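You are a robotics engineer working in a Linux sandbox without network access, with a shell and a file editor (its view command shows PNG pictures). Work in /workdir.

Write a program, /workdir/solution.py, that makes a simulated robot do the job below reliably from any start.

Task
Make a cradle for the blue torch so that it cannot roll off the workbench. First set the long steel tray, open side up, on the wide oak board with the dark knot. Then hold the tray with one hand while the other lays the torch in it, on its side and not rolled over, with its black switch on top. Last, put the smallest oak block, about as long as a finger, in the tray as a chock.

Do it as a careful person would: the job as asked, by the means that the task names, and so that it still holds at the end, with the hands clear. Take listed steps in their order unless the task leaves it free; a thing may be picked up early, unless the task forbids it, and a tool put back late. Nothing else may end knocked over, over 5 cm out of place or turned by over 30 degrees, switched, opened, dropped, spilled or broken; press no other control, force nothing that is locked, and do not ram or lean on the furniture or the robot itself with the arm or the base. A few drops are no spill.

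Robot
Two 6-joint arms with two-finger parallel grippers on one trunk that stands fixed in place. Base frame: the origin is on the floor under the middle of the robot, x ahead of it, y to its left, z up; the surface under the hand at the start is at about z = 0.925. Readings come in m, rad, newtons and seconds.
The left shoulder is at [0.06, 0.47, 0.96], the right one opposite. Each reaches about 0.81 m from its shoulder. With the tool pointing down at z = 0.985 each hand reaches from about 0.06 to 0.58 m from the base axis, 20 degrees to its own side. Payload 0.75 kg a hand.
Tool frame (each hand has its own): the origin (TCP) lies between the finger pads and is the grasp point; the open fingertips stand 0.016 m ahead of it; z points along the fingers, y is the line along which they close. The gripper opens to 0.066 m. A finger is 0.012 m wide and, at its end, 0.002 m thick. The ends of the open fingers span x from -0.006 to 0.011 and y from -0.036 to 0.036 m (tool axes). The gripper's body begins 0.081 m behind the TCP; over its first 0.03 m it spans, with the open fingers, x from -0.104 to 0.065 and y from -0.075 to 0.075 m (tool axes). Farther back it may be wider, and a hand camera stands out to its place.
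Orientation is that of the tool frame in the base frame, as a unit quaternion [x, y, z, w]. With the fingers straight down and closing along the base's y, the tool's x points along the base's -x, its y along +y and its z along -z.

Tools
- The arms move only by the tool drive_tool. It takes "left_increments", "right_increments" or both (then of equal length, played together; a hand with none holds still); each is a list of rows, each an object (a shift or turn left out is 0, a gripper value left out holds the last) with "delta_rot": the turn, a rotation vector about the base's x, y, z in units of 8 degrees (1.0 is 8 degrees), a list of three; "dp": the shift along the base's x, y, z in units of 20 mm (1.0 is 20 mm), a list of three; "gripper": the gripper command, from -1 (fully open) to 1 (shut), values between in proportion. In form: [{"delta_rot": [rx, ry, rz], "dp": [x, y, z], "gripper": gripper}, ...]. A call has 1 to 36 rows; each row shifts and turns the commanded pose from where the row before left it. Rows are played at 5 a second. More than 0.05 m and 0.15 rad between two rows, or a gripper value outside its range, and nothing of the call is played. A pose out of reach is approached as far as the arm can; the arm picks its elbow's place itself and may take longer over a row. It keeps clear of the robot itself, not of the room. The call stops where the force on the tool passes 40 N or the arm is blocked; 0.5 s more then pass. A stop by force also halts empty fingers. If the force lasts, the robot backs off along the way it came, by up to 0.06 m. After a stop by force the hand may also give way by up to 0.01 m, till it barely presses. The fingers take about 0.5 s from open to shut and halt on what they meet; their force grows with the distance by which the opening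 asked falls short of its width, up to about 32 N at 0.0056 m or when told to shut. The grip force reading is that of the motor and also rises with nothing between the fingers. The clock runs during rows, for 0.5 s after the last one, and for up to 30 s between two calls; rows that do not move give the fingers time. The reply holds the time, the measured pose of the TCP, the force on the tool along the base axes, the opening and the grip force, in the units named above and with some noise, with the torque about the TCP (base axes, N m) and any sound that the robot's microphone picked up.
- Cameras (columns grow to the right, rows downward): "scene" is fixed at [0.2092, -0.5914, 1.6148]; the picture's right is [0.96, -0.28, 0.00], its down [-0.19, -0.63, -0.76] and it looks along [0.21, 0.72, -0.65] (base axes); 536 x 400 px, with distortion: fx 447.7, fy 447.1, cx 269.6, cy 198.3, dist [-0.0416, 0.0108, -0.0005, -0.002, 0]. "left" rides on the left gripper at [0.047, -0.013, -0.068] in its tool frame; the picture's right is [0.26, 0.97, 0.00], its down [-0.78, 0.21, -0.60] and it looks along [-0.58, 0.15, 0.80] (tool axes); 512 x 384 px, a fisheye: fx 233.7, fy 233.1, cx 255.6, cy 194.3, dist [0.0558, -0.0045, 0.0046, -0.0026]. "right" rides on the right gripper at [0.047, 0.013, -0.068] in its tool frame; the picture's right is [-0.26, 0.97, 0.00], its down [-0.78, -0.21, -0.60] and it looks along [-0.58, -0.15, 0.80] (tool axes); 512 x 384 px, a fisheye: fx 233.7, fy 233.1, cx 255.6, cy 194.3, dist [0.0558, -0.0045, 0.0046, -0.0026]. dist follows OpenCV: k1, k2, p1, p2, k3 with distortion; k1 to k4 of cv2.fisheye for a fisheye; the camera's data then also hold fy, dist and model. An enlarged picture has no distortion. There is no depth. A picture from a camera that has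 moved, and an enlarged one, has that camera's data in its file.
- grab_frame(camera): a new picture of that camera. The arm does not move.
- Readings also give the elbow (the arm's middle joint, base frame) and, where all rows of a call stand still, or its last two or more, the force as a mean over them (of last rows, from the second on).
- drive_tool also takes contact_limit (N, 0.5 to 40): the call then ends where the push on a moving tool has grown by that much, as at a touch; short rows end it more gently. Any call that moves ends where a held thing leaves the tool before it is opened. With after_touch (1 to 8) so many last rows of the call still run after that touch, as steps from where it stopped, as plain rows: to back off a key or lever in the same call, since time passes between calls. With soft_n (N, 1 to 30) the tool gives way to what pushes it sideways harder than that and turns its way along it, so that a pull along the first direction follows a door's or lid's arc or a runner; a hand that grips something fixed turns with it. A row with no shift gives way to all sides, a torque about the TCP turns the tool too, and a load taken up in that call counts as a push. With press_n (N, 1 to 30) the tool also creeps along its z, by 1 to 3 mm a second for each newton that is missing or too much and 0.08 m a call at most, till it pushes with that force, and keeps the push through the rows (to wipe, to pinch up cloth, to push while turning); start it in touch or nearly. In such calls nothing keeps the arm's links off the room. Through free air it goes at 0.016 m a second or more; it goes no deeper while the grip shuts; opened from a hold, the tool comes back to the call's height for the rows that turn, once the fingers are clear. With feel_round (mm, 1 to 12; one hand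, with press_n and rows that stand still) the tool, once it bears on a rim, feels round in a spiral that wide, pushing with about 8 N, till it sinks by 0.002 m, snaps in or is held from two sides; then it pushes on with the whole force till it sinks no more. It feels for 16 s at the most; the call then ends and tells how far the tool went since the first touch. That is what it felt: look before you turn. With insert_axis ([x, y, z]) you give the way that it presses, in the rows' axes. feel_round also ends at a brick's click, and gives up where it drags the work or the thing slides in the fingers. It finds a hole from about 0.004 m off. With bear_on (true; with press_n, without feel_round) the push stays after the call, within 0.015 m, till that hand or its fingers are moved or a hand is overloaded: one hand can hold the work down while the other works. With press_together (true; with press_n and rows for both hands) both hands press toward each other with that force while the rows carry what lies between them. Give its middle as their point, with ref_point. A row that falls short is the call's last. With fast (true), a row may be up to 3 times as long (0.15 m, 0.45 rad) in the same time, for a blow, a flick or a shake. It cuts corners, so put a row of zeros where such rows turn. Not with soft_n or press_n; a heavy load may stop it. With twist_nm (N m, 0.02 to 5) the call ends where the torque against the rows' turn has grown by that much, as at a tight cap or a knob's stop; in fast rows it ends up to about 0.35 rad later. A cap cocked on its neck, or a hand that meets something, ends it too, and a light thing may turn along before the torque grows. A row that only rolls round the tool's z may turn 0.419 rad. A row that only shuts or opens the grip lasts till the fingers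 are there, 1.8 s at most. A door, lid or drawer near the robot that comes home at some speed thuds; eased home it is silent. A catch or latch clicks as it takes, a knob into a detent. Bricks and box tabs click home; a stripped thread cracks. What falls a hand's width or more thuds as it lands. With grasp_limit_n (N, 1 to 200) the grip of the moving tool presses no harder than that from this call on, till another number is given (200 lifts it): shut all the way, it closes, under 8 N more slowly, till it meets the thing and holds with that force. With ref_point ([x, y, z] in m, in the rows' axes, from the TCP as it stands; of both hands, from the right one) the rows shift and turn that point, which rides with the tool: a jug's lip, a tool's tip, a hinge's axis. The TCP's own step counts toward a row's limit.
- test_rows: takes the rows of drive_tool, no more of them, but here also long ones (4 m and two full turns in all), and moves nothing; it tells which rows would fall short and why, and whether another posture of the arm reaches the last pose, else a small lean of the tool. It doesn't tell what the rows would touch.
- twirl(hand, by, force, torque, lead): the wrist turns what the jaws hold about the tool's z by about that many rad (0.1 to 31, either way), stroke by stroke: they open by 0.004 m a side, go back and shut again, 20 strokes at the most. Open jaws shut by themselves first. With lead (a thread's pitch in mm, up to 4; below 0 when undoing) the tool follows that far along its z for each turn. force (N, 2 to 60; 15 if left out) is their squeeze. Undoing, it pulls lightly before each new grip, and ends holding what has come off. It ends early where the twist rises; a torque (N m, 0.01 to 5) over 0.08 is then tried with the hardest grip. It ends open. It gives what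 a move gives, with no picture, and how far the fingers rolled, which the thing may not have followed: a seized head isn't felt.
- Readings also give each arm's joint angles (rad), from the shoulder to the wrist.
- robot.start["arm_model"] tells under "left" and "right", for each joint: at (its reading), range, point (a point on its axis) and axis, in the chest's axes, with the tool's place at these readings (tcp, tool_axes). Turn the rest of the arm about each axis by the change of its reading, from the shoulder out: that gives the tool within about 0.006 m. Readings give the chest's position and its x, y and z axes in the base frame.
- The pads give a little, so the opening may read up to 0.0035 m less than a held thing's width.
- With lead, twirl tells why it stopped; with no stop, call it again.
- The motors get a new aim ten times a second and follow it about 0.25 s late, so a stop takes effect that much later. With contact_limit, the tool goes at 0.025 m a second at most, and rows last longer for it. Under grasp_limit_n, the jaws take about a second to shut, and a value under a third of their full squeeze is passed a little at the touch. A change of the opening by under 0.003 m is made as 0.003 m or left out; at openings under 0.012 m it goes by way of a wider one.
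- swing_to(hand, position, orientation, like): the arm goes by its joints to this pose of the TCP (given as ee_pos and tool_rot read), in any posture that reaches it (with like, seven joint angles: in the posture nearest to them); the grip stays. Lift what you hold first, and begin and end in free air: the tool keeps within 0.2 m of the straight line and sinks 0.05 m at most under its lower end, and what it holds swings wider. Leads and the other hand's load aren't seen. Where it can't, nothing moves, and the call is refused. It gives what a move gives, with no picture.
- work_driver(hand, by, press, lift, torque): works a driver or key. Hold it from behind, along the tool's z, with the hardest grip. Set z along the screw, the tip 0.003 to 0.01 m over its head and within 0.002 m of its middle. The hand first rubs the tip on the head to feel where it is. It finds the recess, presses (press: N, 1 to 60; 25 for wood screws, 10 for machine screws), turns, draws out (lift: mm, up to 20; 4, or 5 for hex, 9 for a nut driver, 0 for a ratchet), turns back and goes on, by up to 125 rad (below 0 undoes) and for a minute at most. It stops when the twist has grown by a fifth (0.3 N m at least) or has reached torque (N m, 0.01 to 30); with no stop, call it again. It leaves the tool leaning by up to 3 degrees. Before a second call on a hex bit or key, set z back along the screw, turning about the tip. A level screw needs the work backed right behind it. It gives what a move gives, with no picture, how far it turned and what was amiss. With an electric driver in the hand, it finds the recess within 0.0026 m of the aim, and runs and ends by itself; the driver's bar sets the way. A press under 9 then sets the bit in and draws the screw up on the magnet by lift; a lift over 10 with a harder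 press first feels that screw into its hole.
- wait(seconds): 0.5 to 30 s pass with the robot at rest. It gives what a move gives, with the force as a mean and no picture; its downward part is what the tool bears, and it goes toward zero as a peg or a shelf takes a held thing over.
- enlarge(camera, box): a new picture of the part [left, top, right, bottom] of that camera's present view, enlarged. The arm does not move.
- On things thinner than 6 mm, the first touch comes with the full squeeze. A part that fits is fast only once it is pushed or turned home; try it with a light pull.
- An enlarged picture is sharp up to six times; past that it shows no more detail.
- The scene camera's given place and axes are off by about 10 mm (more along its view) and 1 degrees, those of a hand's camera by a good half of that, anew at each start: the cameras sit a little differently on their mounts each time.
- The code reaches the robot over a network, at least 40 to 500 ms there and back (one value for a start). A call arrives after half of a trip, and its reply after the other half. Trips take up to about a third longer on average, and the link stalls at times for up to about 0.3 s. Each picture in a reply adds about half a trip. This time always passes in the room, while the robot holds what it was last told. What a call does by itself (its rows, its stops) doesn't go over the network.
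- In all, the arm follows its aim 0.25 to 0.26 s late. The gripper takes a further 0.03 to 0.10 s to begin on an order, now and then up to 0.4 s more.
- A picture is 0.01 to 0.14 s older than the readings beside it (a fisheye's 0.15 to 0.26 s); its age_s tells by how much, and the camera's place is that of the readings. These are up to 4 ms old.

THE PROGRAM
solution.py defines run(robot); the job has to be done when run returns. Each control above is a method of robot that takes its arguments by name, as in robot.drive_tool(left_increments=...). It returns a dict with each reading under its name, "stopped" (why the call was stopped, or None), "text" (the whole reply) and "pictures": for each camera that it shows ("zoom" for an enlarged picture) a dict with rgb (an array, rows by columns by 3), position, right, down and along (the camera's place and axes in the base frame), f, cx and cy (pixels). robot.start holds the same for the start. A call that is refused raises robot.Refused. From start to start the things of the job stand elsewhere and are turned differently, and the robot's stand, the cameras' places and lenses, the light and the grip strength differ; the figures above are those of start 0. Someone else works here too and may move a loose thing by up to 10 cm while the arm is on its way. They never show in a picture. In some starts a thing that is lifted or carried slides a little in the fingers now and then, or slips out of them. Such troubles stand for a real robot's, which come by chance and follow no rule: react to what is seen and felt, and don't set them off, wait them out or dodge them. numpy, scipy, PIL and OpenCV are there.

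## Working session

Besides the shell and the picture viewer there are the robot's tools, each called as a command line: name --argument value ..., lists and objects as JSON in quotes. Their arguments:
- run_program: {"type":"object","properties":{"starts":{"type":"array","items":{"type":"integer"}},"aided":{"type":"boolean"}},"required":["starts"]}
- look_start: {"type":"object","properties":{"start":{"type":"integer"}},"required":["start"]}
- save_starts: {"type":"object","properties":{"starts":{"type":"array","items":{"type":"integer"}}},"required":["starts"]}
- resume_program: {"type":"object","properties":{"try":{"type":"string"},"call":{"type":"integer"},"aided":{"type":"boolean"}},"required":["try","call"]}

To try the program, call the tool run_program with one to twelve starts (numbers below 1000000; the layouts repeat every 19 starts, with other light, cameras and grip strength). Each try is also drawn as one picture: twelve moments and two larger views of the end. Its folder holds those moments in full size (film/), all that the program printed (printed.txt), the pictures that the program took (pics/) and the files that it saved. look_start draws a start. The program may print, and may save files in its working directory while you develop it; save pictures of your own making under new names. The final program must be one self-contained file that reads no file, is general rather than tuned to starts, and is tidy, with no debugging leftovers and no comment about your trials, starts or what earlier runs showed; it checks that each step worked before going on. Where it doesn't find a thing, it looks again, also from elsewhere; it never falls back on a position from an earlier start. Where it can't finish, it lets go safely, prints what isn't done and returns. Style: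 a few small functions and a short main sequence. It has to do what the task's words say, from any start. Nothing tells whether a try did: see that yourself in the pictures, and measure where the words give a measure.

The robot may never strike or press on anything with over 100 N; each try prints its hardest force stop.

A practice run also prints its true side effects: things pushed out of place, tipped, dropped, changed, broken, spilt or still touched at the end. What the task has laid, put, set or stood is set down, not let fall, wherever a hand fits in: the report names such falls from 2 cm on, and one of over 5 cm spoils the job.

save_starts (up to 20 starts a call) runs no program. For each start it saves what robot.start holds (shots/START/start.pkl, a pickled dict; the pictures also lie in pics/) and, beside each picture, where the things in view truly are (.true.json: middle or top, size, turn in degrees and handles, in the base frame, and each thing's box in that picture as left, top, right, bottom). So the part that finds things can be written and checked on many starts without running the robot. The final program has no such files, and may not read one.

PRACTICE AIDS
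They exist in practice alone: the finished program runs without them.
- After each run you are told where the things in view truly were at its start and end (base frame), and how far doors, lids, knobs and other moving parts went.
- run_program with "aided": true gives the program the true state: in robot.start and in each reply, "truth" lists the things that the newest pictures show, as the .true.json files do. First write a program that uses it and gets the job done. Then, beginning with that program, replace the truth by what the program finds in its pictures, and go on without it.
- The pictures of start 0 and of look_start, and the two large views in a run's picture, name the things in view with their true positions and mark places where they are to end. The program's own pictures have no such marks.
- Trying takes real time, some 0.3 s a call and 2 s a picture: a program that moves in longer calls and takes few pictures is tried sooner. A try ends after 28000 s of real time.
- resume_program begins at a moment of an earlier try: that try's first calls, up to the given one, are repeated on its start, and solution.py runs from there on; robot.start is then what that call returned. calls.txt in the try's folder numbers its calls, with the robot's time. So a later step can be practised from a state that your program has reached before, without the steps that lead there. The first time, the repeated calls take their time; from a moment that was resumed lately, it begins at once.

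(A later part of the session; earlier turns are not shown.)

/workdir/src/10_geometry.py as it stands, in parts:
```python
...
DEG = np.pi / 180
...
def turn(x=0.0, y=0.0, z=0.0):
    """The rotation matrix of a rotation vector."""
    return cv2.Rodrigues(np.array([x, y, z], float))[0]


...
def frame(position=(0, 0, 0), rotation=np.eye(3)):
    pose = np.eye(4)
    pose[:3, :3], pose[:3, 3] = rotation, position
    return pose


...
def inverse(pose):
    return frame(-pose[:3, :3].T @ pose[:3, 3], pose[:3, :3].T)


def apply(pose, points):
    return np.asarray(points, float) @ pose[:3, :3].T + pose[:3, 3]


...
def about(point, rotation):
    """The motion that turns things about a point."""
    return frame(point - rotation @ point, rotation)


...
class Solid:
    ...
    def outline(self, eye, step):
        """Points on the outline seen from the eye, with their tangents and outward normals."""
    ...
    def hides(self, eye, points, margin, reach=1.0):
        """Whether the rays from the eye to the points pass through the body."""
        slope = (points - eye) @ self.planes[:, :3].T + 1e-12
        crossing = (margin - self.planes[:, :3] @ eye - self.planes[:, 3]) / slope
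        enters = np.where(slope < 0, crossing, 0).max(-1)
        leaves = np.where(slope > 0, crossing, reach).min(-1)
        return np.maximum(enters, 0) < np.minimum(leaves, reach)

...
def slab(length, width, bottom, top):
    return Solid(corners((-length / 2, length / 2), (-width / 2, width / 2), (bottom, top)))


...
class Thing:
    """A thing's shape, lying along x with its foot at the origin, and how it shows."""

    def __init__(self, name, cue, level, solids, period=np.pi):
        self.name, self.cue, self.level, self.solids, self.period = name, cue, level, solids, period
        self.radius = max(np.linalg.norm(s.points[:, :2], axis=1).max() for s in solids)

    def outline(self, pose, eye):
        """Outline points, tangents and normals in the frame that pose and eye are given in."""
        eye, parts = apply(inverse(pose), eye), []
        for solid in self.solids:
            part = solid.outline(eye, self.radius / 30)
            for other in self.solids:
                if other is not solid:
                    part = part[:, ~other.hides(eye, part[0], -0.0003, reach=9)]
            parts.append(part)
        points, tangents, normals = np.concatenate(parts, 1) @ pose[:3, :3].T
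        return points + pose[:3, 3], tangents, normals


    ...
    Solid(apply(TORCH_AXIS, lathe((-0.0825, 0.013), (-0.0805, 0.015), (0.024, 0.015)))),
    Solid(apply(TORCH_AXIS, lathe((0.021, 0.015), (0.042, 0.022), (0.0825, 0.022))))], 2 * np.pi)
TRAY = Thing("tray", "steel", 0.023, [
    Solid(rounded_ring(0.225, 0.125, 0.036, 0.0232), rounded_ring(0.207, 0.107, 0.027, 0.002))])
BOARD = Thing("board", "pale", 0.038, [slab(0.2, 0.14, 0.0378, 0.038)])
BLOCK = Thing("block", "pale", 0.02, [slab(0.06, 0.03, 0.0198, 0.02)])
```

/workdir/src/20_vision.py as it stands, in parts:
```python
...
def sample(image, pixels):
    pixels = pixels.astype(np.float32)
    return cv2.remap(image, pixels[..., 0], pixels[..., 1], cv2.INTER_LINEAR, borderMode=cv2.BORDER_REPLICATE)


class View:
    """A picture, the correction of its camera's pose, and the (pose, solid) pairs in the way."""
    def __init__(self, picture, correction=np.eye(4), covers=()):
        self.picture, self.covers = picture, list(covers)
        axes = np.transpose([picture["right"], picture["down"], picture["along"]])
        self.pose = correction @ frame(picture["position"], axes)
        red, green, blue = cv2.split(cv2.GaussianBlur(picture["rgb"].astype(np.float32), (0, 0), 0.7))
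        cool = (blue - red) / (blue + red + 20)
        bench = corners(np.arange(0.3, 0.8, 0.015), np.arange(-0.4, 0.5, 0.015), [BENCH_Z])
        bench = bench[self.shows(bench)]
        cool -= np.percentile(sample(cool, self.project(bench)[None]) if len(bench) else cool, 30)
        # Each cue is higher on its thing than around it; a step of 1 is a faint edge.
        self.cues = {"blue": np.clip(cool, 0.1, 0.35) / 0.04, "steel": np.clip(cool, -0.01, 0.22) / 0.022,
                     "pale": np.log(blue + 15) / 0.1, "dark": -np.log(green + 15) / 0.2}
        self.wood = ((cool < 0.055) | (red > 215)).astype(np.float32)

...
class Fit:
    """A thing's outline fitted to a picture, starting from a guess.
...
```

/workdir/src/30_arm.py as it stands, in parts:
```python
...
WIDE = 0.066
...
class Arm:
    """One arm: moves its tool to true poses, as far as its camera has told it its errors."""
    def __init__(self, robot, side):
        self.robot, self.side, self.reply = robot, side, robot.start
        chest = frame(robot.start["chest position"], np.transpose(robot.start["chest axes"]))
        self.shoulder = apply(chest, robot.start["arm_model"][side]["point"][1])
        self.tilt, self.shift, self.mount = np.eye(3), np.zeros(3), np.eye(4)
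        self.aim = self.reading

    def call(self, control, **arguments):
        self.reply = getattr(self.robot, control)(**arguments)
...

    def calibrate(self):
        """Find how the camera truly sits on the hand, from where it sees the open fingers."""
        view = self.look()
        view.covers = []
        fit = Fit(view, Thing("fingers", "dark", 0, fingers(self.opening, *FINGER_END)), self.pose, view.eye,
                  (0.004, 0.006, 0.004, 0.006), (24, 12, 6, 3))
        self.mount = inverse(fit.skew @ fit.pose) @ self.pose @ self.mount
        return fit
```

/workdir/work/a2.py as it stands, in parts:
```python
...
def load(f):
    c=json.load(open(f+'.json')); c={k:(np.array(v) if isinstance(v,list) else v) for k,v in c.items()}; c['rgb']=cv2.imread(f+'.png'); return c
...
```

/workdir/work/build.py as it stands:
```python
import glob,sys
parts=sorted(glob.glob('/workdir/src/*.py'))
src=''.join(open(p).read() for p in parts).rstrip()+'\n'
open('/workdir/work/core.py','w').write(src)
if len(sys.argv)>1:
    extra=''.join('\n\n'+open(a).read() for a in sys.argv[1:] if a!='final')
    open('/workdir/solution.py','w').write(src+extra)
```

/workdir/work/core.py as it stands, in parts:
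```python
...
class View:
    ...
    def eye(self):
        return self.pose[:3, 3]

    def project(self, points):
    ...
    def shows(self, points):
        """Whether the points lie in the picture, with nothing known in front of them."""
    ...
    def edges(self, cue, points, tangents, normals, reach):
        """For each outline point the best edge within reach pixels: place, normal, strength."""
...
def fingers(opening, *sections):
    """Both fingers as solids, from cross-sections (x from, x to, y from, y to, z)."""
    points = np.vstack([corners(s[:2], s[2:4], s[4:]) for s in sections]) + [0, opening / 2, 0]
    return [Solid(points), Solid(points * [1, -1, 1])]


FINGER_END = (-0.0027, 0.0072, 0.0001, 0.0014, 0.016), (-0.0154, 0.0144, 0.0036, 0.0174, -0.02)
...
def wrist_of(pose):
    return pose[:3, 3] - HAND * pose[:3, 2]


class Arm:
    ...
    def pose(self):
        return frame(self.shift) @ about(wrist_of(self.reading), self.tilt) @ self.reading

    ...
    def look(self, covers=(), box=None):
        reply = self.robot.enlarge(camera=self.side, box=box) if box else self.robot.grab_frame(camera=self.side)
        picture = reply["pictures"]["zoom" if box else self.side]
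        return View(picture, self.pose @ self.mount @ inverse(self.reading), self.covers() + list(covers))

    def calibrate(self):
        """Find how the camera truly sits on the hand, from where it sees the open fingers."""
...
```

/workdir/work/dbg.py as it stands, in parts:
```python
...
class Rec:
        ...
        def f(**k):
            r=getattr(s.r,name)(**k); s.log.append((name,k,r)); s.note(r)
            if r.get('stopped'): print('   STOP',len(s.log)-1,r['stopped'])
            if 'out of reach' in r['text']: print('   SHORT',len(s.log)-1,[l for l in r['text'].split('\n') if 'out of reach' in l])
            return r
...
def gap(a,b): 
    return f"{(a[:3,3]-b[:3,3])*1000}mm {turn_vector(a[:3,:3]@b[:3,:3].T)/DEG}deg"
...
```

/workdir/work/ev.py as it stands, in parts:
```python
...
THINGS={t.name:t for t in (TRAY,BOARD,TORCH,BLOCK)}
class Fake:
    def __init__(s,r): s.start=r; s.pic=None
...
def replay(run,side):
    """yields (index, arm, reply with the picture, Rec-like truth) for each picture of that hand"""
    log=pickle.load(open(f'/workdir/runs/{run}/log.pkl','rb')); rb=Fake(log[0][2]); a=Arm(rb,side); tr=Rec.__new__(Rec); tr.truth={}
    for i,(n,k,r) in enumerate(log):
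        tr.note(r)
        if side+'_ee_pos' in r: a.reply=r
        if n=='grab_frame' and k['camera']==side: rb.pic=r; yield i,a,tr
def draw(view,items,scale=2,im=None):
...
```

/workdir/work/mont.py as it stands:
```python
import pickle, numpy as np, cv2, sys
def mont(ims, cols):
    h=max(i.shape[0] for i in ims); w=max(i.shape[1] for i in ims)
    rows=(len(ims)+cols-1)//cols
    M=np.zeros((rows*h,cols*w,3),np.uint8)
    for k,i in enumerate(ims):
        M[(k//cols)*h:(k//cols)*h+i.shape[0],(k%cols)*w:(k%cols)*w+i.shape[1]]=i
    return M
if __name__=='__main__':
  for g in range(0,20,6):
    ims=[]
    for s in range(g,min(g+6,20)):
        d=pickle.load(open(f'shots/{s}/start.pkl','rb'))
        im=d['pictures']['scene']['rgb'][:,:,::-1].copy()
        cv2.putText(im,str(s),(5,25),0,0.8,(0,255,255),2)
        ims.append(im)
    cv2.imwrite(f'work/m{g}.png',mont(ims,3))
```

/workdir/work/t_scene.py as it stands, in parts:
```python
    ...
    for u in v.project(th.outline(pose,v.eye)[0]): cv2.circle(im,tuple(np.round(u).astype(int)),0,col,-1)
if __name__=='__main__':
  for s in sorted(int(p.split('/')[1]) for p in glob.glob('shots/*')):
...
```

run_program --starts '[0,1,2,6,12,17]' --aided true

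```text
start 0: the program ran to its end; ended at 43 s after 31 calls; force stops 0; side effects: none; picture: runs/011_start0/film.png
truly, at the start (base frame, m): magnetic parts tray middle [0.521, 0.148, 0.937], turned -90.0 degrees; thick oak sample middle [0.477, -0.034, 0.944], turned -94.0 degrees; torch middle [0.374, -0.212, 0.947], turned -150.0 degrees; magnet tray top [0.521, 0.148, 0.929], turned -90.0 degrees; oak scrap middle [0.556, -0.22, 0.935], turned -77.0 degrees; box of wood screws middle [0.465, 0.476, 0.951], turned -90.0 degrees; long oak offcut middle [0.593, 0.633, 0.944], turned -104.0 degrees; orbital sander middle [0.586, 0.391, 0.995], turned 50.0 degrees
truly, at the end (base frame, m): magnetic parts tray middle [0.521, 0.148, 0.937], turned -90.0 degrees; thick oak sample middle [0.477, -0.034, 0.944], turned -94.0 degrees; torch middle [0.461, -0.177, 0.947], turned -148.0 degrees; magnet tray top [0.521, 0.148, 0.929], turned -90.0 degrees; oak scrap middle [0.556, -0.22, 0.935], turned -77.0 degrees; orbital sander middle [0.586, 0.391, 0.995], turned 50.0 degrees; wood router middle [0.744, 0.064, 1.039], turned -70.0 degrees; box of wood screws middle [0.465, 0.476, 0.951], turned -90.0 degrees; coiled cable middle [0.81, -0.139, 0.932], turned -60.0 degrees; pencil middle [0.872, -0.341, 0.929], turned -90.0 degrees; safety goggles middle [0.875, 0.453, 0.962], turned -120.0 degrees; wide router bit middle [0.946, 0.17, 0.934], turned -90.0 degrees; long oak offcut middle [0.593, 0.633, 0.944], turned -104.0 degrees
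MOVED 15 torch [0.374, -0.212, 0.947] -150.0 -> [0.43, -0.189, 0.947] -149.0 0 ([0.5213, 0.2081, 1.0603], [0.3353, -0.2433, 1.0934]) [0.5212, 0.2082, 1.0605] [0.3661, -0.2181, 1.0494]
MOVED 16 torch [0.43, -0.189, 0.947] -149.0 -> [0.456, -0.179, 0.947] -149.0 0 ([0.5212, 0.2082, 1.0605], [0.3661, -0.2181, 1.0494]) None None
MOVED 17 torch [0.456, -0.179, 0.947] -149.0 -> [0.461, -0.177, 0.947] -148.0 0 ([0.5212, 0.2082, 1.0605], [0.3661, -0.2181, 1.0494]) [0.5213, 0.2081, 1.0606] [0.4411, -0.1859, 1.0194]

start 1: the program ran to its end; ended at 44 s after 30 calls; force stops 0; side effects: none; picture: runs/011_start1/film.png
truly, at the start (base frame, m): magnetic parts tray middle [0.571, 0.298, 0.937], turned -90.0 degrees; thick oak sample middle [0.51, 0.068, 0.944], turned 94.0 degrees; torch middle [0.436, -0.185, 0.947], turned 120.0 degrees; magnet tray top [0.571, 0.298, 0.929], turned -90.0 degrees; oak scrap middle [0.606, -0.176, 0.935], turned 106.0 degrees; box of wood screws middle [0.515, 0.626, 0.951], turned -90.0 degrees; orbital sander middle [0.636, 0.541, 0.995], turned 50.0 degrees
truly, at the end (base frame, m): magnetic parts tray middle [0.571, 0.298, 0.937], turned -90.0 degrees; thick oak sample middle [0.51, 0.068, 0.944], turned 94.0 degrees; torch middle [0.474, -0.105, 0.947], turned 106.0 degrees; magnet tray top [0.571, 0.298, 0.929], turned -90.0 degrees; oak scrap middle [0.606, -0.176, 0.935], turned 106.0 degrees; orbital sander middle [0.636, 0.541, 0.995], turned 50.0 degrees; wood router middle [0.794, 0.214, 1.039], turned -70.0 degrees; box of wood screws middle [0.515, 0.626, 0.951], turned -90.0 degrees; pencil middle [0.922, -0.191, 0.929], turned -90.0 degrees; coiled cable middle [0.86, 0.011, 0.932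], turned -60.0 degrees; safety goggles middle [0.925, 0.603, 0.962], turned -120.0 degrees; wide router bit middle [0.996, 0.32, 0.934], turned -90.0 degrees; long oak offcut middle [0.643, 0.783, 0.944], turned -104.0 degrees
MOVED 17 torch [0.436, -0.185, 0.947] 120.0 -> [0.469, -0.115, 0.947] 108.0 0 ([0.5701, 0.3566, 1.0669], [0.4283, -0.1777, 1.0538]) [0.5702, 0.3567, 1.0669] [0.4337, -0.1761, 1.0128]
MOVED 18 torch [0.469, -0.115, 0.947] 108.0 -> [0.474, -0.105, 0.947] 106.0 0 ([0.5702, 0.3567, 1.0669], [0.4337, -0.1761, 1.0128]) None None

start 2: the program ran to its end; ended at 40 s after 31 calls; force stops 0; side effects: none; picture: runs/011_start2/film.png
truly, at the start (base frame, m): magnetic parts tray middle [0.521, 0.148, 0.937], turned -90.0 degrees; thick oak sample middle [0.419, -0.037, 0.944], turned 3.0 degrees; torch middle [0.365, -0.317, 0.947], turned -20.0 degrees; magnet tray top [0.521, 0.148, 0.929], turned -90.0 degrees; oak scrap middle [0.584, -0.166, 0.935], turned -144.0 degrees; box of wood screws middle [0.465, 0.476, 0.951], turned -90.0 degrees; long oak offcut middle [0.593, 0.633, 0.944], turned -104.0 degrees; orbital sander middle [0.586, 0.391, 0.995], turned 50.0 degrees
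truly, at the end (base frame, m): magnetic parts tray middle [0.521, 0.148, 0.937], turned -90.0 degrees; thick oak sample middle [0.419, -0.037, 0.944], turned 3.0 degrees; torch middle [0.413, -0.351, 0.947], turned -23.0 degrees; magnet tray top [0.521, 0.148, 0.929], turned -90.0 degrees; oak scrap middle [0.584, -0.166, 0.935], turned -144.0 degrees; orbital sander middle [0.586, 0.391, 0.995], turned 50.0 degrees; coiled cable middle [0.81, -0.139, 0.932], turned -60.0 degrees; wood router middle [0.744, 0.064, 1.039], turned -70.0 degrees; box of wood screws middle [0.465, 0.476, 0.951], turned -90.0 degrees; pencil middle [0.872, -0.341, 0.929], turned -90.0 degrees; round router bit middle [0.931, -0.028, 0.935], turned -90.0 degrees; safety goggles middle [0.875, 0.453, 0.962], turned -120.0 degrees; wide router bit middle [0.946, 0.17, 0.934], turned -90.0 degrees; long oak offcut middle [0.593, 0.633, 0.944], turned -104.0 degrees
MOVED 17 torch [0.365, -0.317, 0.947] -20.0 -> [0.413, -0.351, 0.947] -23.0 0 ([0.5252, 0.2075, 1.0644], [0.3741, -0.322, 1.0512]) [0.5253, 0.2075, 1.0643] [0.3728, -0.3193, 1.0199]

start 6: the program ran to its end; ended at 38 s after 31 calls; force stops 0; side effects: none; picture: runs/011_start6/film.png
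truly, at the start (base frame, m): magnetic parts tray middle [0.521, 0.248, 0.937], turned -90.0 degrees; thick oak sample middle [0.514, 0.068, 0.944], turned -178.0 degrees; torch middle [0.374, -0.066, 0.947], turned -73.0 degrees; magnet tray top [0.521, 0.248, 0.929], turned -90.0 degrees; oak scrap middle [0.636, -0.269, 0.935], turned -4.0 degrees; orbital sander middle [0.586, 0.491, 0.995], turned 50.0 degrees
truly, at the end (base frame, m): magnetic parts tray middle [0.521, 0.248, 0.937], turned -90.0 degrees; thick oak sample middle [0.514, 0.068, 0.944], turned -178.0 degrees; torch middle [0.374, -0.066, 0.947], turned -73.0 degrees; magnet tray top [0.521, 0.248, 0.929], turned -90.0 degrees; oak scrap middle [0.636, -0.269, 0.935], turned -4.0 degrees; orbital sander middle [0.586, 0.491, 0.995], turned 50.0 degrees; wood router middle [0.744, 0.164, 1.039], turned -70.0 degrees; pencil middle [0.872, -0.241, 0.929], turned -90.0 degrees; coiled cable middle [0.81, -0.039, 0.932], turned -60.0 degrees; safety goggles middle [0.875, 0.553, 0.962], turned -120.0 degrees; wide router bit middle [0.946, 0.271, 0.934], turned -90.0 degrees

start 12: the program ran to its end; ended at 35 s after 30 calls; force stops 0; side effects: none; picture: runs/011_start12/film.png
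truly, at the start (base frame, m): magnetic parts tray middle [0.521, 0.148, 0.937], turned -90.0 degrees; thick oak sample middle [0.524, -0.069, 0.944], turned -5.0 degrees; torch middle [0.346, -0.213, 0.947], turned 25.0 degrees; magnet tray top [0.521, 0.148, 0.929], turned -90.0 degrees; oak scrap middle [0.513, -0.299, 0.935], turned 46.0 degrees; box of wood screws middle [0.465, 0.476, 0.951], turned -90.0 degrees; long oak offcut middle [0.593, 0.633, 0.944], turned -104.0 degrees; orbital sander middle [0.586, 0.391, 0.995], turned 50.0 degrees
truly, at the end (base frame, m): magnetic parts tray middle [0.521, 0.148, 0.937], turned -90.0 degrees; thick oak sample middle [0.524, -0.069, 0.944], turned -5.0 degrees; torch middle [0.346, -0.213, 0.947], turned 25.0 degrees; magnet tray top [0.521, 0.148, 0.929], turned -90.0 degrees; oak scrap middle [0.513, -0.299, 0.935], turned 46.0 degrees; orbital sander middle [0.586, 0.391, 0.995], turned 50.0 degrees; wood router middle [0.744, 0.064, 1.039], turned -70.0 degrees; box of wood screws middle [0.465, 0.476, 0.951], turned -90.0 degrees; coiled cable middle [0.81, -0.139, 0.932], turned -60.0 degrees; pencil middle [0.872, -0.341, 0.929], turned -90.0 degrees; safety goggles middle [0.875, 0.453, 0.962], turned -120.0 degrees; wide router bit middle [0.946, 0.17, 0.934], turned -90.0 degrees; long oak offcut middle [0.593, 0.633, 0.944], turned -104.0 degrees

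start 17: the program ran to its end; ended at 54 s after 30 calls; force stops 0; side effects: none; picture: runs/011_start17/film.png
truly, at the start (base frame, m): magnetic parts tray middle [0.521, 0.298, 0.937], turned -90.0 degrees; thick oak sample middle [0.53, 0.096, 0.944], turned -90.0 degrees; torch middle [0.408, -0.088, 0.947], turned 141.0 degrees; magnet tray top [0.521, 0.298, 0.929], turned -90.0 degrees; oak scrap middle [0.571, -0.167, 0.935], turned -134.0 degrees; box of wood screws middle [0.465, 0.626, 0.951], turned -90.0 degrees; orbital sander middle [0.586, 0.541, 0.995], turned 50.0 degrees; long oak offcut middle [0.593, 0.783, 0.944], turned -104.0 degrees
truly, at the end (base frame, m): magnetic parts tray middle [0.521, 0.298, 0.937], turned -90.0 degrees; thick oak sample middle [0.53, 0.096, 0.944], turned -90.0 degrees; torch middle [0.408, -0.088, 0.947], turned 141.0 degrees; magnet tray top [0.521, 0.298, 0.929], turned -90.0 degrees; oak scrap middle [0.571, -0.167, 0.935], turned -134.0 degrees; orbital sander middle [0.586, 0.541, 0.995], turned 50.0 degrees; wood router middle [0.744, 0.214, 1.039], turned -70.0 degrees; box of wood screws middle [0.465, 0.626, 0.951], turned -90.0 degrees; coiled cable middle [0.81, 0.011, 0.932], turned -60.0 degrees; pencil middle [0.872, -0.191, 0.929], turned -90.0 degrees; safety goggles middle [0.875, 0.603, 0.962], turned -120.0 degrees; wide router bit middle [0.946, 0.32, 0.934], turned -90.0 degrees; long oak offcut middle [0.593, 0.783, 0.944], turned -104.0 degrees
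```

```bash
cd /workdir
python3 - <<'E'
p='/workdir/src/10_geometry.py'; s=open(p).read()
s=s.replace('''    def __init__(self, name, cue, level, solids, period=np.pi):
        self.name, self.cue, self.level, self.solids, self.period = name, cue, level, solids, period
''','''    def __init__(self, name, cue, level, solids, faces=(), period=np.pi):
        self.name, self.cue, self.level, self.period = name, cue, level, period
        self.solids, self.faces = solids, faces
''')
s=s.replace('''        eye, parts = apply(inverse(pose), eye), []
''','''        eye = apply(inverse(pose), eye)
        parts = [face.outline(eye, self.radius / 30) for face in self.faces]
''')
s=s.replace("(0.0825, 0.022))))], 2 * np.pi)","(0.0825, 0.022))))], period=2 * np.pi)")
s=s.replace('''BOARD = Thing("board", "pale", 0.038, [slab(0.2, 0.14, 0.0378, 0.038)])
BLOCK = Thing("block", "pale", 0.02, [slab(0.06, 0.03, 0.0198, 0.02)])''','''BOARD = Thing("board", "pale", 0.038, [slab(0.2, 0.14, 0, 0.038)], [slab(0.2, 0.14, 0.0378, 0.038)])
BLOCK = Thing("block", "pale", 0.02, [slab(0.06, 0.03, 0, 0.02)], [slab(0.06, 0.03, 0.0198, 0.02)])''')
open(p,'w').write(s)
E
python3 work/build.py; cat work/t_scene.py; cat > work/ref.py <<'E'
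"""reference camera corrections from the truth; saves work/ref_<run>.pkl"""
from ev import *
def joint(v,poses,pivot,x0,reaches):
    base=v.pose.copy(); x=x0.copy(); sc=np.array([.015]*3+[.07]*3)
    def cam(x): return frame(x[:3])@about(pivot,turn(*x[3:]))@base
    for reach in reaches:
        v.pose=cam(x); obs=[]; covers=v.covers; v.covers=[(v.pose@inverse(base)@p,s) for p,s in covers]; tot=0
        for n,T in poses.items():
            o=np.array(THINGS[n].outline(T,v.eye)); sh=v.shows(o[0])
            for m,U in poses.items():
                if m!=n:
                    for s in THINGS[m].solids: sh&=~s.hides(apply(inverse(U),v.eye),apply(inverse(U),o[0]),0.001)
            sh&=np.linalg.norm(o[0]-v.eye,axis=1)<0.45
            if sh.sum()<5: continue
            px,ac,st=v.edges(THINGS[n].cue,*o[:,sh],reach); k=st>1; obs.append((o[0,sh][k],px[k],ac[k])); tot+=sh.sum()
        v.covers=covers
        P,px,ac=[np.vstack(a) for a in zip(*obs)]
        def res(x):
            v.pose=cam(x); return np.r_[np.sum((v.project(P)-px)*ac,1),x/sc]
        x=least_squares(res,x,loss='cauchy',f_scale=max(1,reach/3),x_scale=sc).x
    r=res(x)[:-6]; v.pose=base
    return x,np.sum(np.abs(r)<1.5)/tot,cam(x)@inverse(base)
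if __name__=='__main__':
  for run in sys.argv[1:]:
    out={}
    for side in('left','right'):
        x0=None
        for i,a,tr in replay(run,side):
            if x0 is None: f=a.calibrate(); print(run,side,'mount',round(f.support,2),gap(a.mount,np.eye(4)))
            v=a.look(); poses={n:tr.pose(n) for n in THINGS}; W=wrist_of(a.pose); rng=np.random.default_rng(0)
            starts=[rng.normal(size=6)*[.005,.005,.005,.04,.04,.03] for _ in range(14)] if x0 is None else [x0]+[x0+rng.normal(size=6)*[.003,.003,.003,.015,.015,.015] for _ in range(3)]
            x,s,C=max((joint(v,poses,W,x,(16,10,6,3,3)) for x in starts),key=lambda t:t[1]); x0=x; out[i]=(C,s,x)
            print(' ',i,f'{s:.2f}',x[:3]*1000,x[3:]/DEG,end=';')
        print()
    pickle.dump(out,open(f'/workdir/work/ref_{run}.pkl','wb'))
E
cd work && (python3 ref.py 011_start0 011_start1 011_start2 > o1.txt & python3 ref.py 011_start6 011_start12 011_start17 > o2.txt; wait; cat o1.txt o2.txt)
```

```text
import sys; sys.path.insert(0,'work')
from core import *
import pickle,json,time,glob
from mont import mont
N={'magnetic parts tray':(TRAY,90),'thick oak sample':(BOARD,90),'torch':(TORCH,0),'oak scrap':(BLOCK,0)}
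def draw(im,v,th,pose,col=(0,255,0)):
    for u in v.project(th.outline(pose,v.eye)[0]): cv2.circle(im,tuple(np.round(u).astype(int)),0,col,-1)
if __name__=='__main__':
  for s in sorted(int(p.split('/')[1]) for p in glob.glob('shots/*')):
    d=pickle.load(open(f'shots/{s}/start.pkl','rb')); v=View(d['pictures']['scene']); t0=time.time(); line=f'{s:3d} '
    T={t['name']:t for t in json.load(open(f'shots/{s}/pics/000_scene.true.json'))['things']}
    for n,(th,o) in N.items():
        c=search(v,th,flat(0.52,0.0,BENCH_Z,0),(0.3,0.52),th.period/2,4)
        F=[Fit(v,th,p,v.eye,(0.01,0.1,0.015,0.012),(3,2,2)) for sc,p in c]
        if n not in T: line+=f'| {th.name} none '; continue
        t=T[n]; e=[np.linalg.norm(f.pose[:2,3]-t['centre'][:2]) for f in F]; ye=[wrap(yaw_of(f.pose)-(t['yaw']+o)*DEG,th.period)/DEG for f in F]
        ok=[a<0.06 and abs(b)<15 for a,b in zip(e,ye)]; bad=[i for i in range(4) if not ok[i]]
        line+=f'| {th.name} {"ok " if ok[0] else "BAD"} {e[0]*1000:3.0f} {ye[0]:3.0f} {c[0][0]:.2f}/{F[0].matched:.2f} ('+(f'{max(c[i][0] for i in bad):.2f}/{max(F[i].matched for i in bad):.2f}' if bad else '')+') '
    print(line,f'{time.time()-t0:.1f}s')
011_start0 left mount 0.63 [ 1.1 -6.8 -2. ]mm [-0.1 -0.   0.1]deg
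  2 0.83 [2.9 2.6 1. ] [-0.1  0.9  1.3];  4 0.87 [ 11.7 -27.2  12.1] [4.3 2.1 1.3];  9 0.92 [-0.9 -3.7  0.9] [0.5 0.7 1.9];  11 0.89 [-1.6 -2.6 -0.4] [0.3 0.2 1.7];
011_start0 right mount 0.64 [-7.7 -1.6  3.5]mm [-0.3  0.   0.4]deg
  6 0.79 [13.3 -3.5 -0.4] [-3.1  1.2  5.3];  14 0.91 [13.5 -1.5  0.9] [-1.   3.6  5.6];  16 0.65 [30.7 -8.2  1.6] [-2.4  3.8  5.7];  18 0.74 [13.8 -3.7 -0.3] [-2.9  2.2  5. ];  20 0.64 [14.5 -3.4 -0.3] [-2.8  2.2  5.1];  23 0.82 [15.1  2.9  0.3] [-2.3  3.2  5.8];  25 0.96 [ 9.9 -4.2 -0.6] [-0.   0.5  6.5];  27 0.89 [ 8.  -4.8  0. ] [0.  0.1 6.3];  30 0.87 [ 9.8 -4.7 -0.8] [0.4 0.4 6.2];
011_start1 left mount 0.63 [ 0.1  1.6 -4. ]mm [ 0.1 -0.2 -0.2]deg
  2 0.90 [6.6 4.5 2.7] [-0.4  1.8  0.2];  4 0.88 [7.9 4.  1.1] [-0.9  1.5 -0.2];  9 0.94 [ 5.2 -3.2  5.2] [-0.1  1.6  1. ];  11 0.89 [7.  0.2 3. ] [-0.5  1.8  1.1];
011_start1 right mount 0.62 [ 1.6  3.9 -2. ]mm [-0.2  0.   0.3]deg
  6 0.82 [4.3 3.  0.7] [-2.2  0.1 -0.6];  14 0.82 [5.4 4.7 3.2] [-2.7  0.5 -0.8];  16 0.89 [11.2 10.4  0. ] [-3.9  1.9  0.1];  18 0.52 [ 9.2 20.7  4.4] [-4.6  0.8  1.3];  20 0.95 [6.1 5.5 1.8] [-3.6  0.9 -0.1];  23 0.81 [ 3.8  3.6 -0.9] [-1.9  0.6 -0.6];  25 0.87 [6.5 9.7 1.8] [-3.7  1.5 -0.8];  27 0.82 [5.2 8.2 0.3] [-3.4  1.2 -0.3];  29 0.81 [5.5 8.4 0.7] [-3.4  1.3 -0.4];
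011_start2 left mount 0.65 [0.2 0.4 1. ]mm [-0.   0.1 -0.1]deg
  2 0.89 [-6.2  5.2 -0.4] [-4.   1.8  6.5];  4 0.90 [0.6 4.4 2.6] [-3.6  1.   6.4];  9 0.71 [-6.3  3.1  0.8] [-4.2  1.3  7.2];  11 0.96 [-8.6 -4.3  5.5] [-2.3  1.1  7.9];
011_start2 right mount 0.61 [-2.  -1.8 -0.2]mm [ 0.2  0.  -0.3]deg
  6 0.83 [1.7 5.3 1.7] [-2.3 -0.4  0.1];  14 0.93 [13.9 -0.5  4.9] [-1.4  2.  -0.1];  16 0.91 [-9.3 24.  -3.7] [-5.2 -2.1 -0.2];  18 0.76 [13.5 -6.2 -1. ] [-1.4 -2.3 -1.5];  20 0.95 [-12.1  -5.8  -1.4] [ 1.4 -2.9  0.6];  23 0.94 [ 6.8  1.2 -1.3] [-1.3  0.8  0. ];  25 0.98 [-2.1 13.5 -0.4] [-3.4 -0.4 -0.4];  27 1.00 [-3.2 12.1 -1.1] [-3.4 -0.9  0.1];  29 1.00 [ 2.2  6.  -0.4] [-2.   0.5  0.3];
011_start6 left mount 0.63 [  9.6  -4.9 -14.8]mm [-0.  -0.1 -0.1]deg
  2 0.89 [ 0.2 17.4  0.5] [-4.1  0.8 -2.3];  4 0.79 [-1.2 13.3  1.5] [-4.   0.2 -3. ];  9 0.84 [-3.5 13.9 -1.4] [-4.4 -1.3 -0.1];  11 0.87 [-4.6 12.6  0.1] [-3.9 -1.5  0.8];
011_start6 right mount 0.59 [-4.1 -1.9 -0.7]mm [ 0.1 -0.  -0.3]deg
  6 0.79 [  5.8 -17.    8. ] [1.4 3.6 0.5];  14 0.82 [ 11.1 -10.7  14.9] [ 0.8  4.4 -0.2];  16 0.72 [ 9.  -5.1 14.8] [-1.   3.3 -0.7];  18 0.65 [ 9.4 -6.5 14.5] [-0.8  3.5 -0.9];  20 0.56 [ 7.2 -1.8 16.1] [-1.9  3.  -1.2];Traceback (most recent call last):
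  File "/workdir/work/ref.py", line 32, in <module>
    x,s,C=max((joint(v,poses,W,x,(16,10,6,3,3)) for x in starts),key=lambda t:t[1]); x0=x; out[i]=(C,s,x)
          ~~~^^^^^^^^^^^^^^^^^^^^^^^^^^^^^^^^^^^^^^^^^^^^^^^^^^^^^^^^^^^^^^^^^^^^^^
  File "/workdir/work/ref.py", line 32, in <genexpr>
    x,s,C=max((joint(v,poses,W,x,(16,10,6,3,3)) for x in starts),key=lambda t:t[1]); x0=x; out[i]=(C,s,x)
               ~~~~~^^^^^^^^^^^^^^^^^^^^^^^^^^^
  File "/workdir/work/ref.py", line 17, in joint
    P,px,ac=[np.vstack(a) for a in zip(*obs)]
    ^^^^^^^
ValueError: not enough values to unpack (expected 3, got 0)
```

```bash
cd /workdir/work && python3 - <<'E'
s=open('ref.py').read()
s=s.replace("        P,px,ac=[np.vstack(a) for a in zip(*obs)]\n","        if not obs: v.pose=base; return x,0,np.eye(4)\n        P,px,ac=[np.vstack(a) for a in zip(*obs)]\n")
open('ref.py','w').write(s)
E
(python3 ref.py 011_start6 011_start12 > o1.txt & python3 ref.py 011_start17 > o2.txt; wait; cat o1.txt o2.txt)
cat > a8.py <<'E'
from ev import *
ims=[]
for spec in sys.argv[1:]:
    run,idx=spec.split(':'); idx=[int(i) for i in idx.split(',')]; ref=pickle.load(open(f'ref_{run}.pkl','rb'))
    for side in('left','right'):
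        first=True
        for i,a,tr in replay(run,side):
            if first: a.calibrate(); first=False
            if i in idx:
                v=a.look(); C=ref[i][0]; v.pose=C@v.pose; v.covers=[(C@p,s) for p,s in v.covers]
                cov=v.covers; im=draw(v,[(THINGS[n],tr.pose(n),(0,0,255)) for n in THINGS],1.25); v.covers=[]
                im=draw(v,[(Thing('f','dark',0,fingers(a.opening,*FINGER_END)),C@a.pose,(0,255,0))],1.25,im)
                cv2.putText(im,f'{run} {i}',(5,18),0,0.55,(0,255,255),1); ims.append(im[:330])
cv2.imwrite('s.png',mont(ims,2))
E
python3 a8.py 011_start0:2,6,11,20,27 011_start6:2,20 011_start17:6
```

```text
011_start6 left mount 0.63 [  9.6  -4.9 -14.8]mm [-0.  -0.1 -0.1]deg
  2 0.89 [ 0.2 17.4  0.5] [-4.1  0.8 -2.3];  4 0.79 [-1.2 13.3  1.5] [-4.   0.2 -3. ];  9 0.84 [-3.5 13.9 -1.4] [-4.4 -1.3 -0.1];  11 0.87 [-4.6 12.6  0.1] [-3.9 -1.5  0.8];
011_start6 right mount 0.59 [-4.1 -1.9 -0.7]mm [ 0.1 -0.  -0.3]deg
  6 0.79 [  5.8 -17.    8. ] [1.4 3.6 0.5];  14 0.82 [ 11.1 -10.7  14.9] [ 0.8  4.4 -0.2];  16 0.72 [ 9.  -5.1 14.8] [-1.   3.3 -0.7];  18 0.65 [ 9.4 -6.5 14.5] [-0.8  3.5 -0.9];  20 0.56 [ 7.2 -1.8 16.1] [-1.9  3.  -1.2];  23 0.86 [15.1 52.  23.5] [-7.7  5.4 -0.1];  25 0.95 [  6.4 -14.7   8.8] [ 3.7  3.7 -0.3];  27 0.96 [  6.2 -13.    9. ] [ 3.5  3.6 -0.6];  29 1.00 [  7.  -13.1   9.1] [ 3.5  3.9 -0.9];
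011_start12 left mount 0.63 [-4.2 -1.2  1.3]mm [ 0.1  0.1 -0.1]deg
  2 0.84 [ 1.3 12.8  2.2] [-3.7  1.6 -0. ];  4 0.81 [-3.   5.7  1. ] [-3.4  0.5  0.2];  9 0.92 [-0.4 10.4  1.2] [-4.1  0.4  1.1];  11 0.88 [ 5.7 10.4  2.9] [-3.9  1.4  1.8];
011_start12 right mount 0.67 [-5.9 -6.2  1.4]mm [-0.1  0.   0.2]deg
  6 0.81 [  9.2 -12.    1.7] [ 2.5  3.7 -0.3];  14 0.93 [ 9.6 -8.1  4.5] [ 2.2  3.9 -0.4];  16 0.85 [ 8.6 -9.   4.7] [ 2.   4.3 -1.7];  18 0.98 [  7.1 -10.3   4.1] [ 2.1  4.1 -2. ];  20 0.95 [ 7.  -9.6  4.2] [ 1.9  3.9 -2.3];  23 0.82 [  5.  -14.6   0.7] [ 3.7  2.5 -0.1];  25 0.94 [  3.6 -11.1   1.9] [ 3.1  1.9 -1.3];  27 0.93 [  3.8 -10.3   1.5] [ 3.1  1.9 -1.6];  29 0.94 [  4.1 -11.2   1.7] [ 3.3  1.9 -1.8];
011_start17 left mount 0.68 [ 1.7 -2.2 -7. ]mm [-0.1 -0.   0. ]deg
  2 0.88 [-2.6 -2.2  0.7] [ 1.3 -0.8 -0. ];  4 0.88 [ 25.2 -34.1  10.6] [ 5.9  3.3 -0.6];  9 0.91 [-1.8 -7.7 -0. ] [ 2.   0.  -0.1];  11 0.88 [-6.5 -8.  -1.1] [ 2.1 -0.9 -0.5];
011_start17 right mount 0.62 [ 5.3 -0.7 -3.4]mm [-0.1  0.   0.1]deg
  6 0.78 [-3.9 -0.6  2.2] [-0.2 -1.   1.2];  14 0.86 [-0.8 -1.7  4.4] [ 0.2 -0.   1.5];  16 0.82 [ 0.8 -0.8  5. ] [0.  0.5 1.5];  18 0.78 [0.4 3.4 4. ] [-0.7  0.7  1.6];  20 0.77 [-0.5  3.1  2.8] [-0.7  0.5  1.6];  23 0.82 [-1.3  2.6  1.1] [-0.7 -0.5  1.7];  25 0.94 [-1.2  4.5  2.6] [-1.4 -0.5  1.5];  27 0.99 [-4.   4.1  1.9] [-1.3 -1.   1.5];  29 0.99 [-5.   3.1  0.8] [-1.1 -1.3  1.5];
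```

View /workdir/work/s.png

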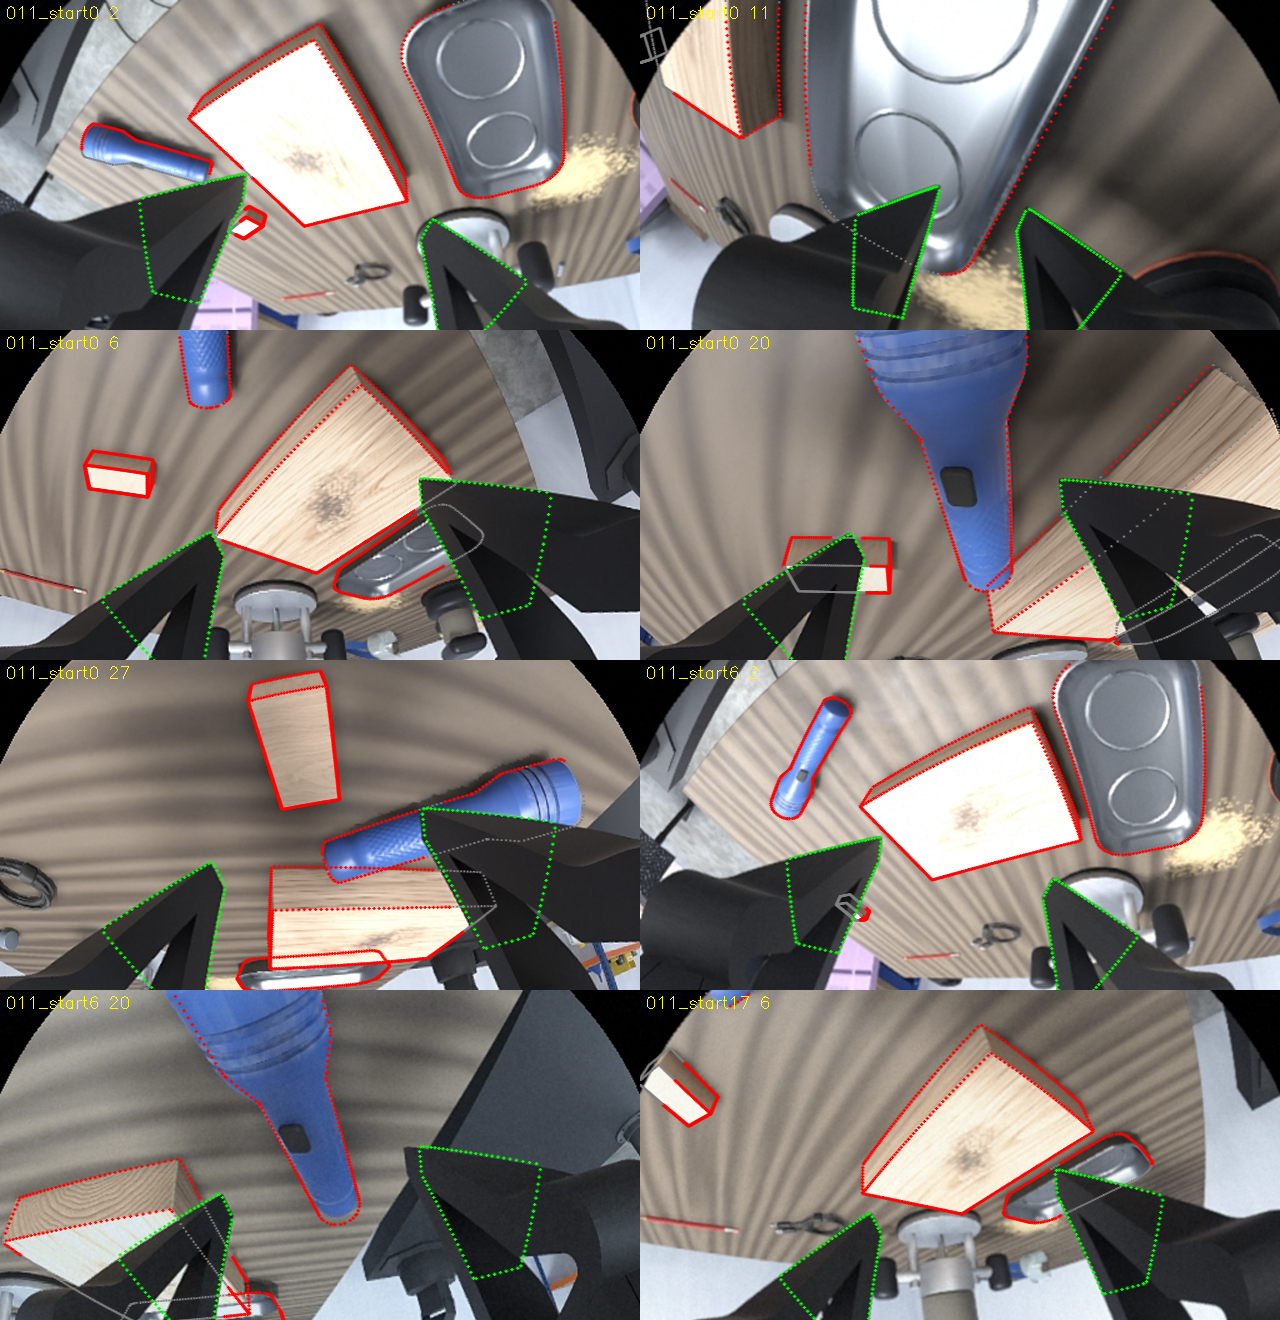

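```bash
cd /workdir/work && cat > a9.py <<'E'
from ev import *
import glob
# darkness of fingers and of their surroundings in the start pictures
F=[];B=[]
for st in range(60):
    r=pickle.load(open(f'/workdir/shots/{st}/start.pkl','rb'))
    for h in('left','right'):
        a=Arm(Fake(r),h); a.robot.pic=r; v=a.look(); g=cv2.GaussianBlur(r['pictures'][h]['rgb'][...,1].astype(np.float32),(0,0),1)
        P=apply(a.pose,[[x,s*0.043,z] for s in(1,-1) for x,z in((0.008,-0.012),(0.009,-0.02))])
        F.append(np.median(sample(g,v.project(P)[None])))
print(np.percentile(F,[0,5,25,50,75,95,100]))
E
python3 a9.py; cd /workdir; python3 - <<'E'
p='/workdir/src/20_vision.py'; s=open(p).read()
s=s.replace('''"dark": -np.log(green + 15) / 0.2}''','''"dark": -np.log(np.minimum(green, 110) + 15) / 0.2}''')
open(p,'w').write(s)
p='/workdir/src/30_arm.py'; s=open(p).read()
i=s.index("    def calibrate(self):")
s=s[:i]+'''    def calibrate(self):
        """Find how the camera truly sits on the hand, from where it sees the open fingers."""
        picture = self.look().picture
        self.backdrop = np.maximum(self.backdrop, picture["rgb"])
        view, ends = View({**picture, "rgb": self.backdrop}), Thing("fingers", "dark", 0, fingers(WIDE, *FINGER_END))
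        fits = [Fit(view, ends, frame(shift) @ self.pose, view.eye, (0.005, 0.006, 0.005, 0.006), (16, 8, 4, 3))
                for shift in 0.007 * np.vstack([np.zeros(3), np.eye(3), -np.eye(3)])]
        best = max(fits, key=lambda fit: fit.matched)
        self.mount = inverse(best.skew @ best.pose) @ self.pose
        return best
'''
s=s.replace('''        self.aim = self.reading

    def call''','''        self.aim, self.backdrop = self.reading, robot.start["pictures"][side]["rgb"]

    def call''')
open(p,'w').write(s)
E
python3 work/build.py; cd work; cat > a10.py <<'E'
from ev import *
for run in ['011_start%d'%s for s in (0,1,2,6,12,17)]:
    for side in('left','right'):
        o=[]
        for i,a,tr in replay(run,side):
            if a.opening<0.06 or len(o)>3: continue
            a.mount=np.eye(4)
            f=a.calibrate(); eye=np.array([.0475,.0127*(1 if side=='right' else -1),-.0678]); o.append(f'{(apply(a.mount,eye)-eye)*1000} {f.matched:.2f}')
        print(run,side,*o)
E
python3 a10.py
```

```text
[ 19.6  29.8  34.   37.7  41.2  60.1 197.4]
011_start0 left [ 0.7 -6.7  0.1] 0.65 [ 0.4 -6.8 -0.1] 0.68
011_start0 right [-8.1 -1.6  4.4] 0.68 [-8.  -1.2  4.8] 0.68 [-8.3 -1.5  4.5] 0.68 [-7.9 -1.2  4.8] 0.68
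011_start1 left [ 0.3  1.7 -3.3] 0.68 [-0.1  1.9 -3.1] 0.68
011_start1 right [ 1.1  3.6 -0.3] 0.67 [ 1.3  3.9 -0.4] 0.67 [ 1.   2.7 -0.1] 0.67 [ 1.1  2.8 -0.2] 0.67
011_start2 left [-0.1  0.3  2.4] 0.68 [-0.4  0.1  2.5] 0.68
011_start2 right [-2.2 -2.   0.9] 0.68 [-2.2 -1.7  1.6] 0.67 [-2.7 -1.7  1.4] 0.67 [-2.9 -1.5  1.1] 0.67
011_start6 left [ 3.  -4.4  3.6] 0.60 [ 3.2 -4.4  3.7] 0.60
011_start6 right [-2.1  1.1 -6.6] 0.68 [-1.9  0.8 -6.5] 0.68 [-1.4  1.  -6.5] 0.68 [-1.6  1.  -6.4] 0.68
011_start12 left [-4.4 -1.2  1.9] 0.67 [-4.2 -1.6  2.3] 0.67
011_start12 right [-6.2 -6.2  2.2] 0.68 [-5.9 -6.1  2.2] 0.68 [-5.9 -6.2  2.1] 0.68 [-5.5 -6.5  2.2] 0.68
011_start17 left [ 1.5 -2.2 -5.8] 0.68 [ 1.2 -2.2 -5.6] 0.68
011_start17 right [ 4.8 -0.9 -1.6] 0.68 [ 4.8 -0.9 -1.1] 0.68 [ 3.9 -0.3 -0.9] 0.68 [ 4.  -0.3 -1.3] 0.68
```

```bash
cd /workdir/work; cat > a11.py <<'E'
from ev import *
for i,a,tr in replay('011_start6','left'):
    a.calibrate(); pic=a.look().picture
    view=View({**pic,'rgb':a.backdrop}); ends=Thing("fingers", "dark", 0, fingers(WIDE, *FINGER_END)); ims=[]
    eye=np.array([.0475,-.0127,-.0678]); fits=[]
    for shift in 0.007 * np.vstack([np.zeros(3), np.eye(3), -np.eye(3),[[1,1,-2]]]):
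        f=Fit(view, ends, frame(shift) @ a.pose, view.eye, (0.005, 0.006, 0.005, 0.006), (16, 8, 4, 3)); fits.append(f)
        print(shift*1000,(apply(inverse(f.skew@f.pose)@a.pose,eye)-eye)*1000,f.matched)
    b=max(fits,key=lambda f:f.matched)
    im=draw(view,[(ends,b.skew@b.pose,(0,255,0)),(ends,a.pose,(0,0,255))],2); cv2.imwrite('s.png',im[200:620]); break
E
python3 a11.py
```

```text
[0. 0. 0.] [ 7.6 -2.4 -7.2] 0.5657894736842105
[7. 0. 0.] [ 3.1 -4.4  3.2] 0.5921052631578947
[0. 7. 0.] [-6.7 -7.3  2. ] 0.13815789473684212
[0. 0. 7.] [ 3.  -4.4  3.6] 0.5986842105263158
[-7. -0. -0.] [1.  3.3 4.6] 0.3026315789473684
[-0. -7. -0.] [ 3.5  1.1 -0.5] 0.3026315789473684
[-0. -0. -7.] [ 1.3 -4.5 -7.4] 0.19736842105263158
[  7.   7. -14.] [-8.3 -7.6 -9.6] 0.08552631578947369
```

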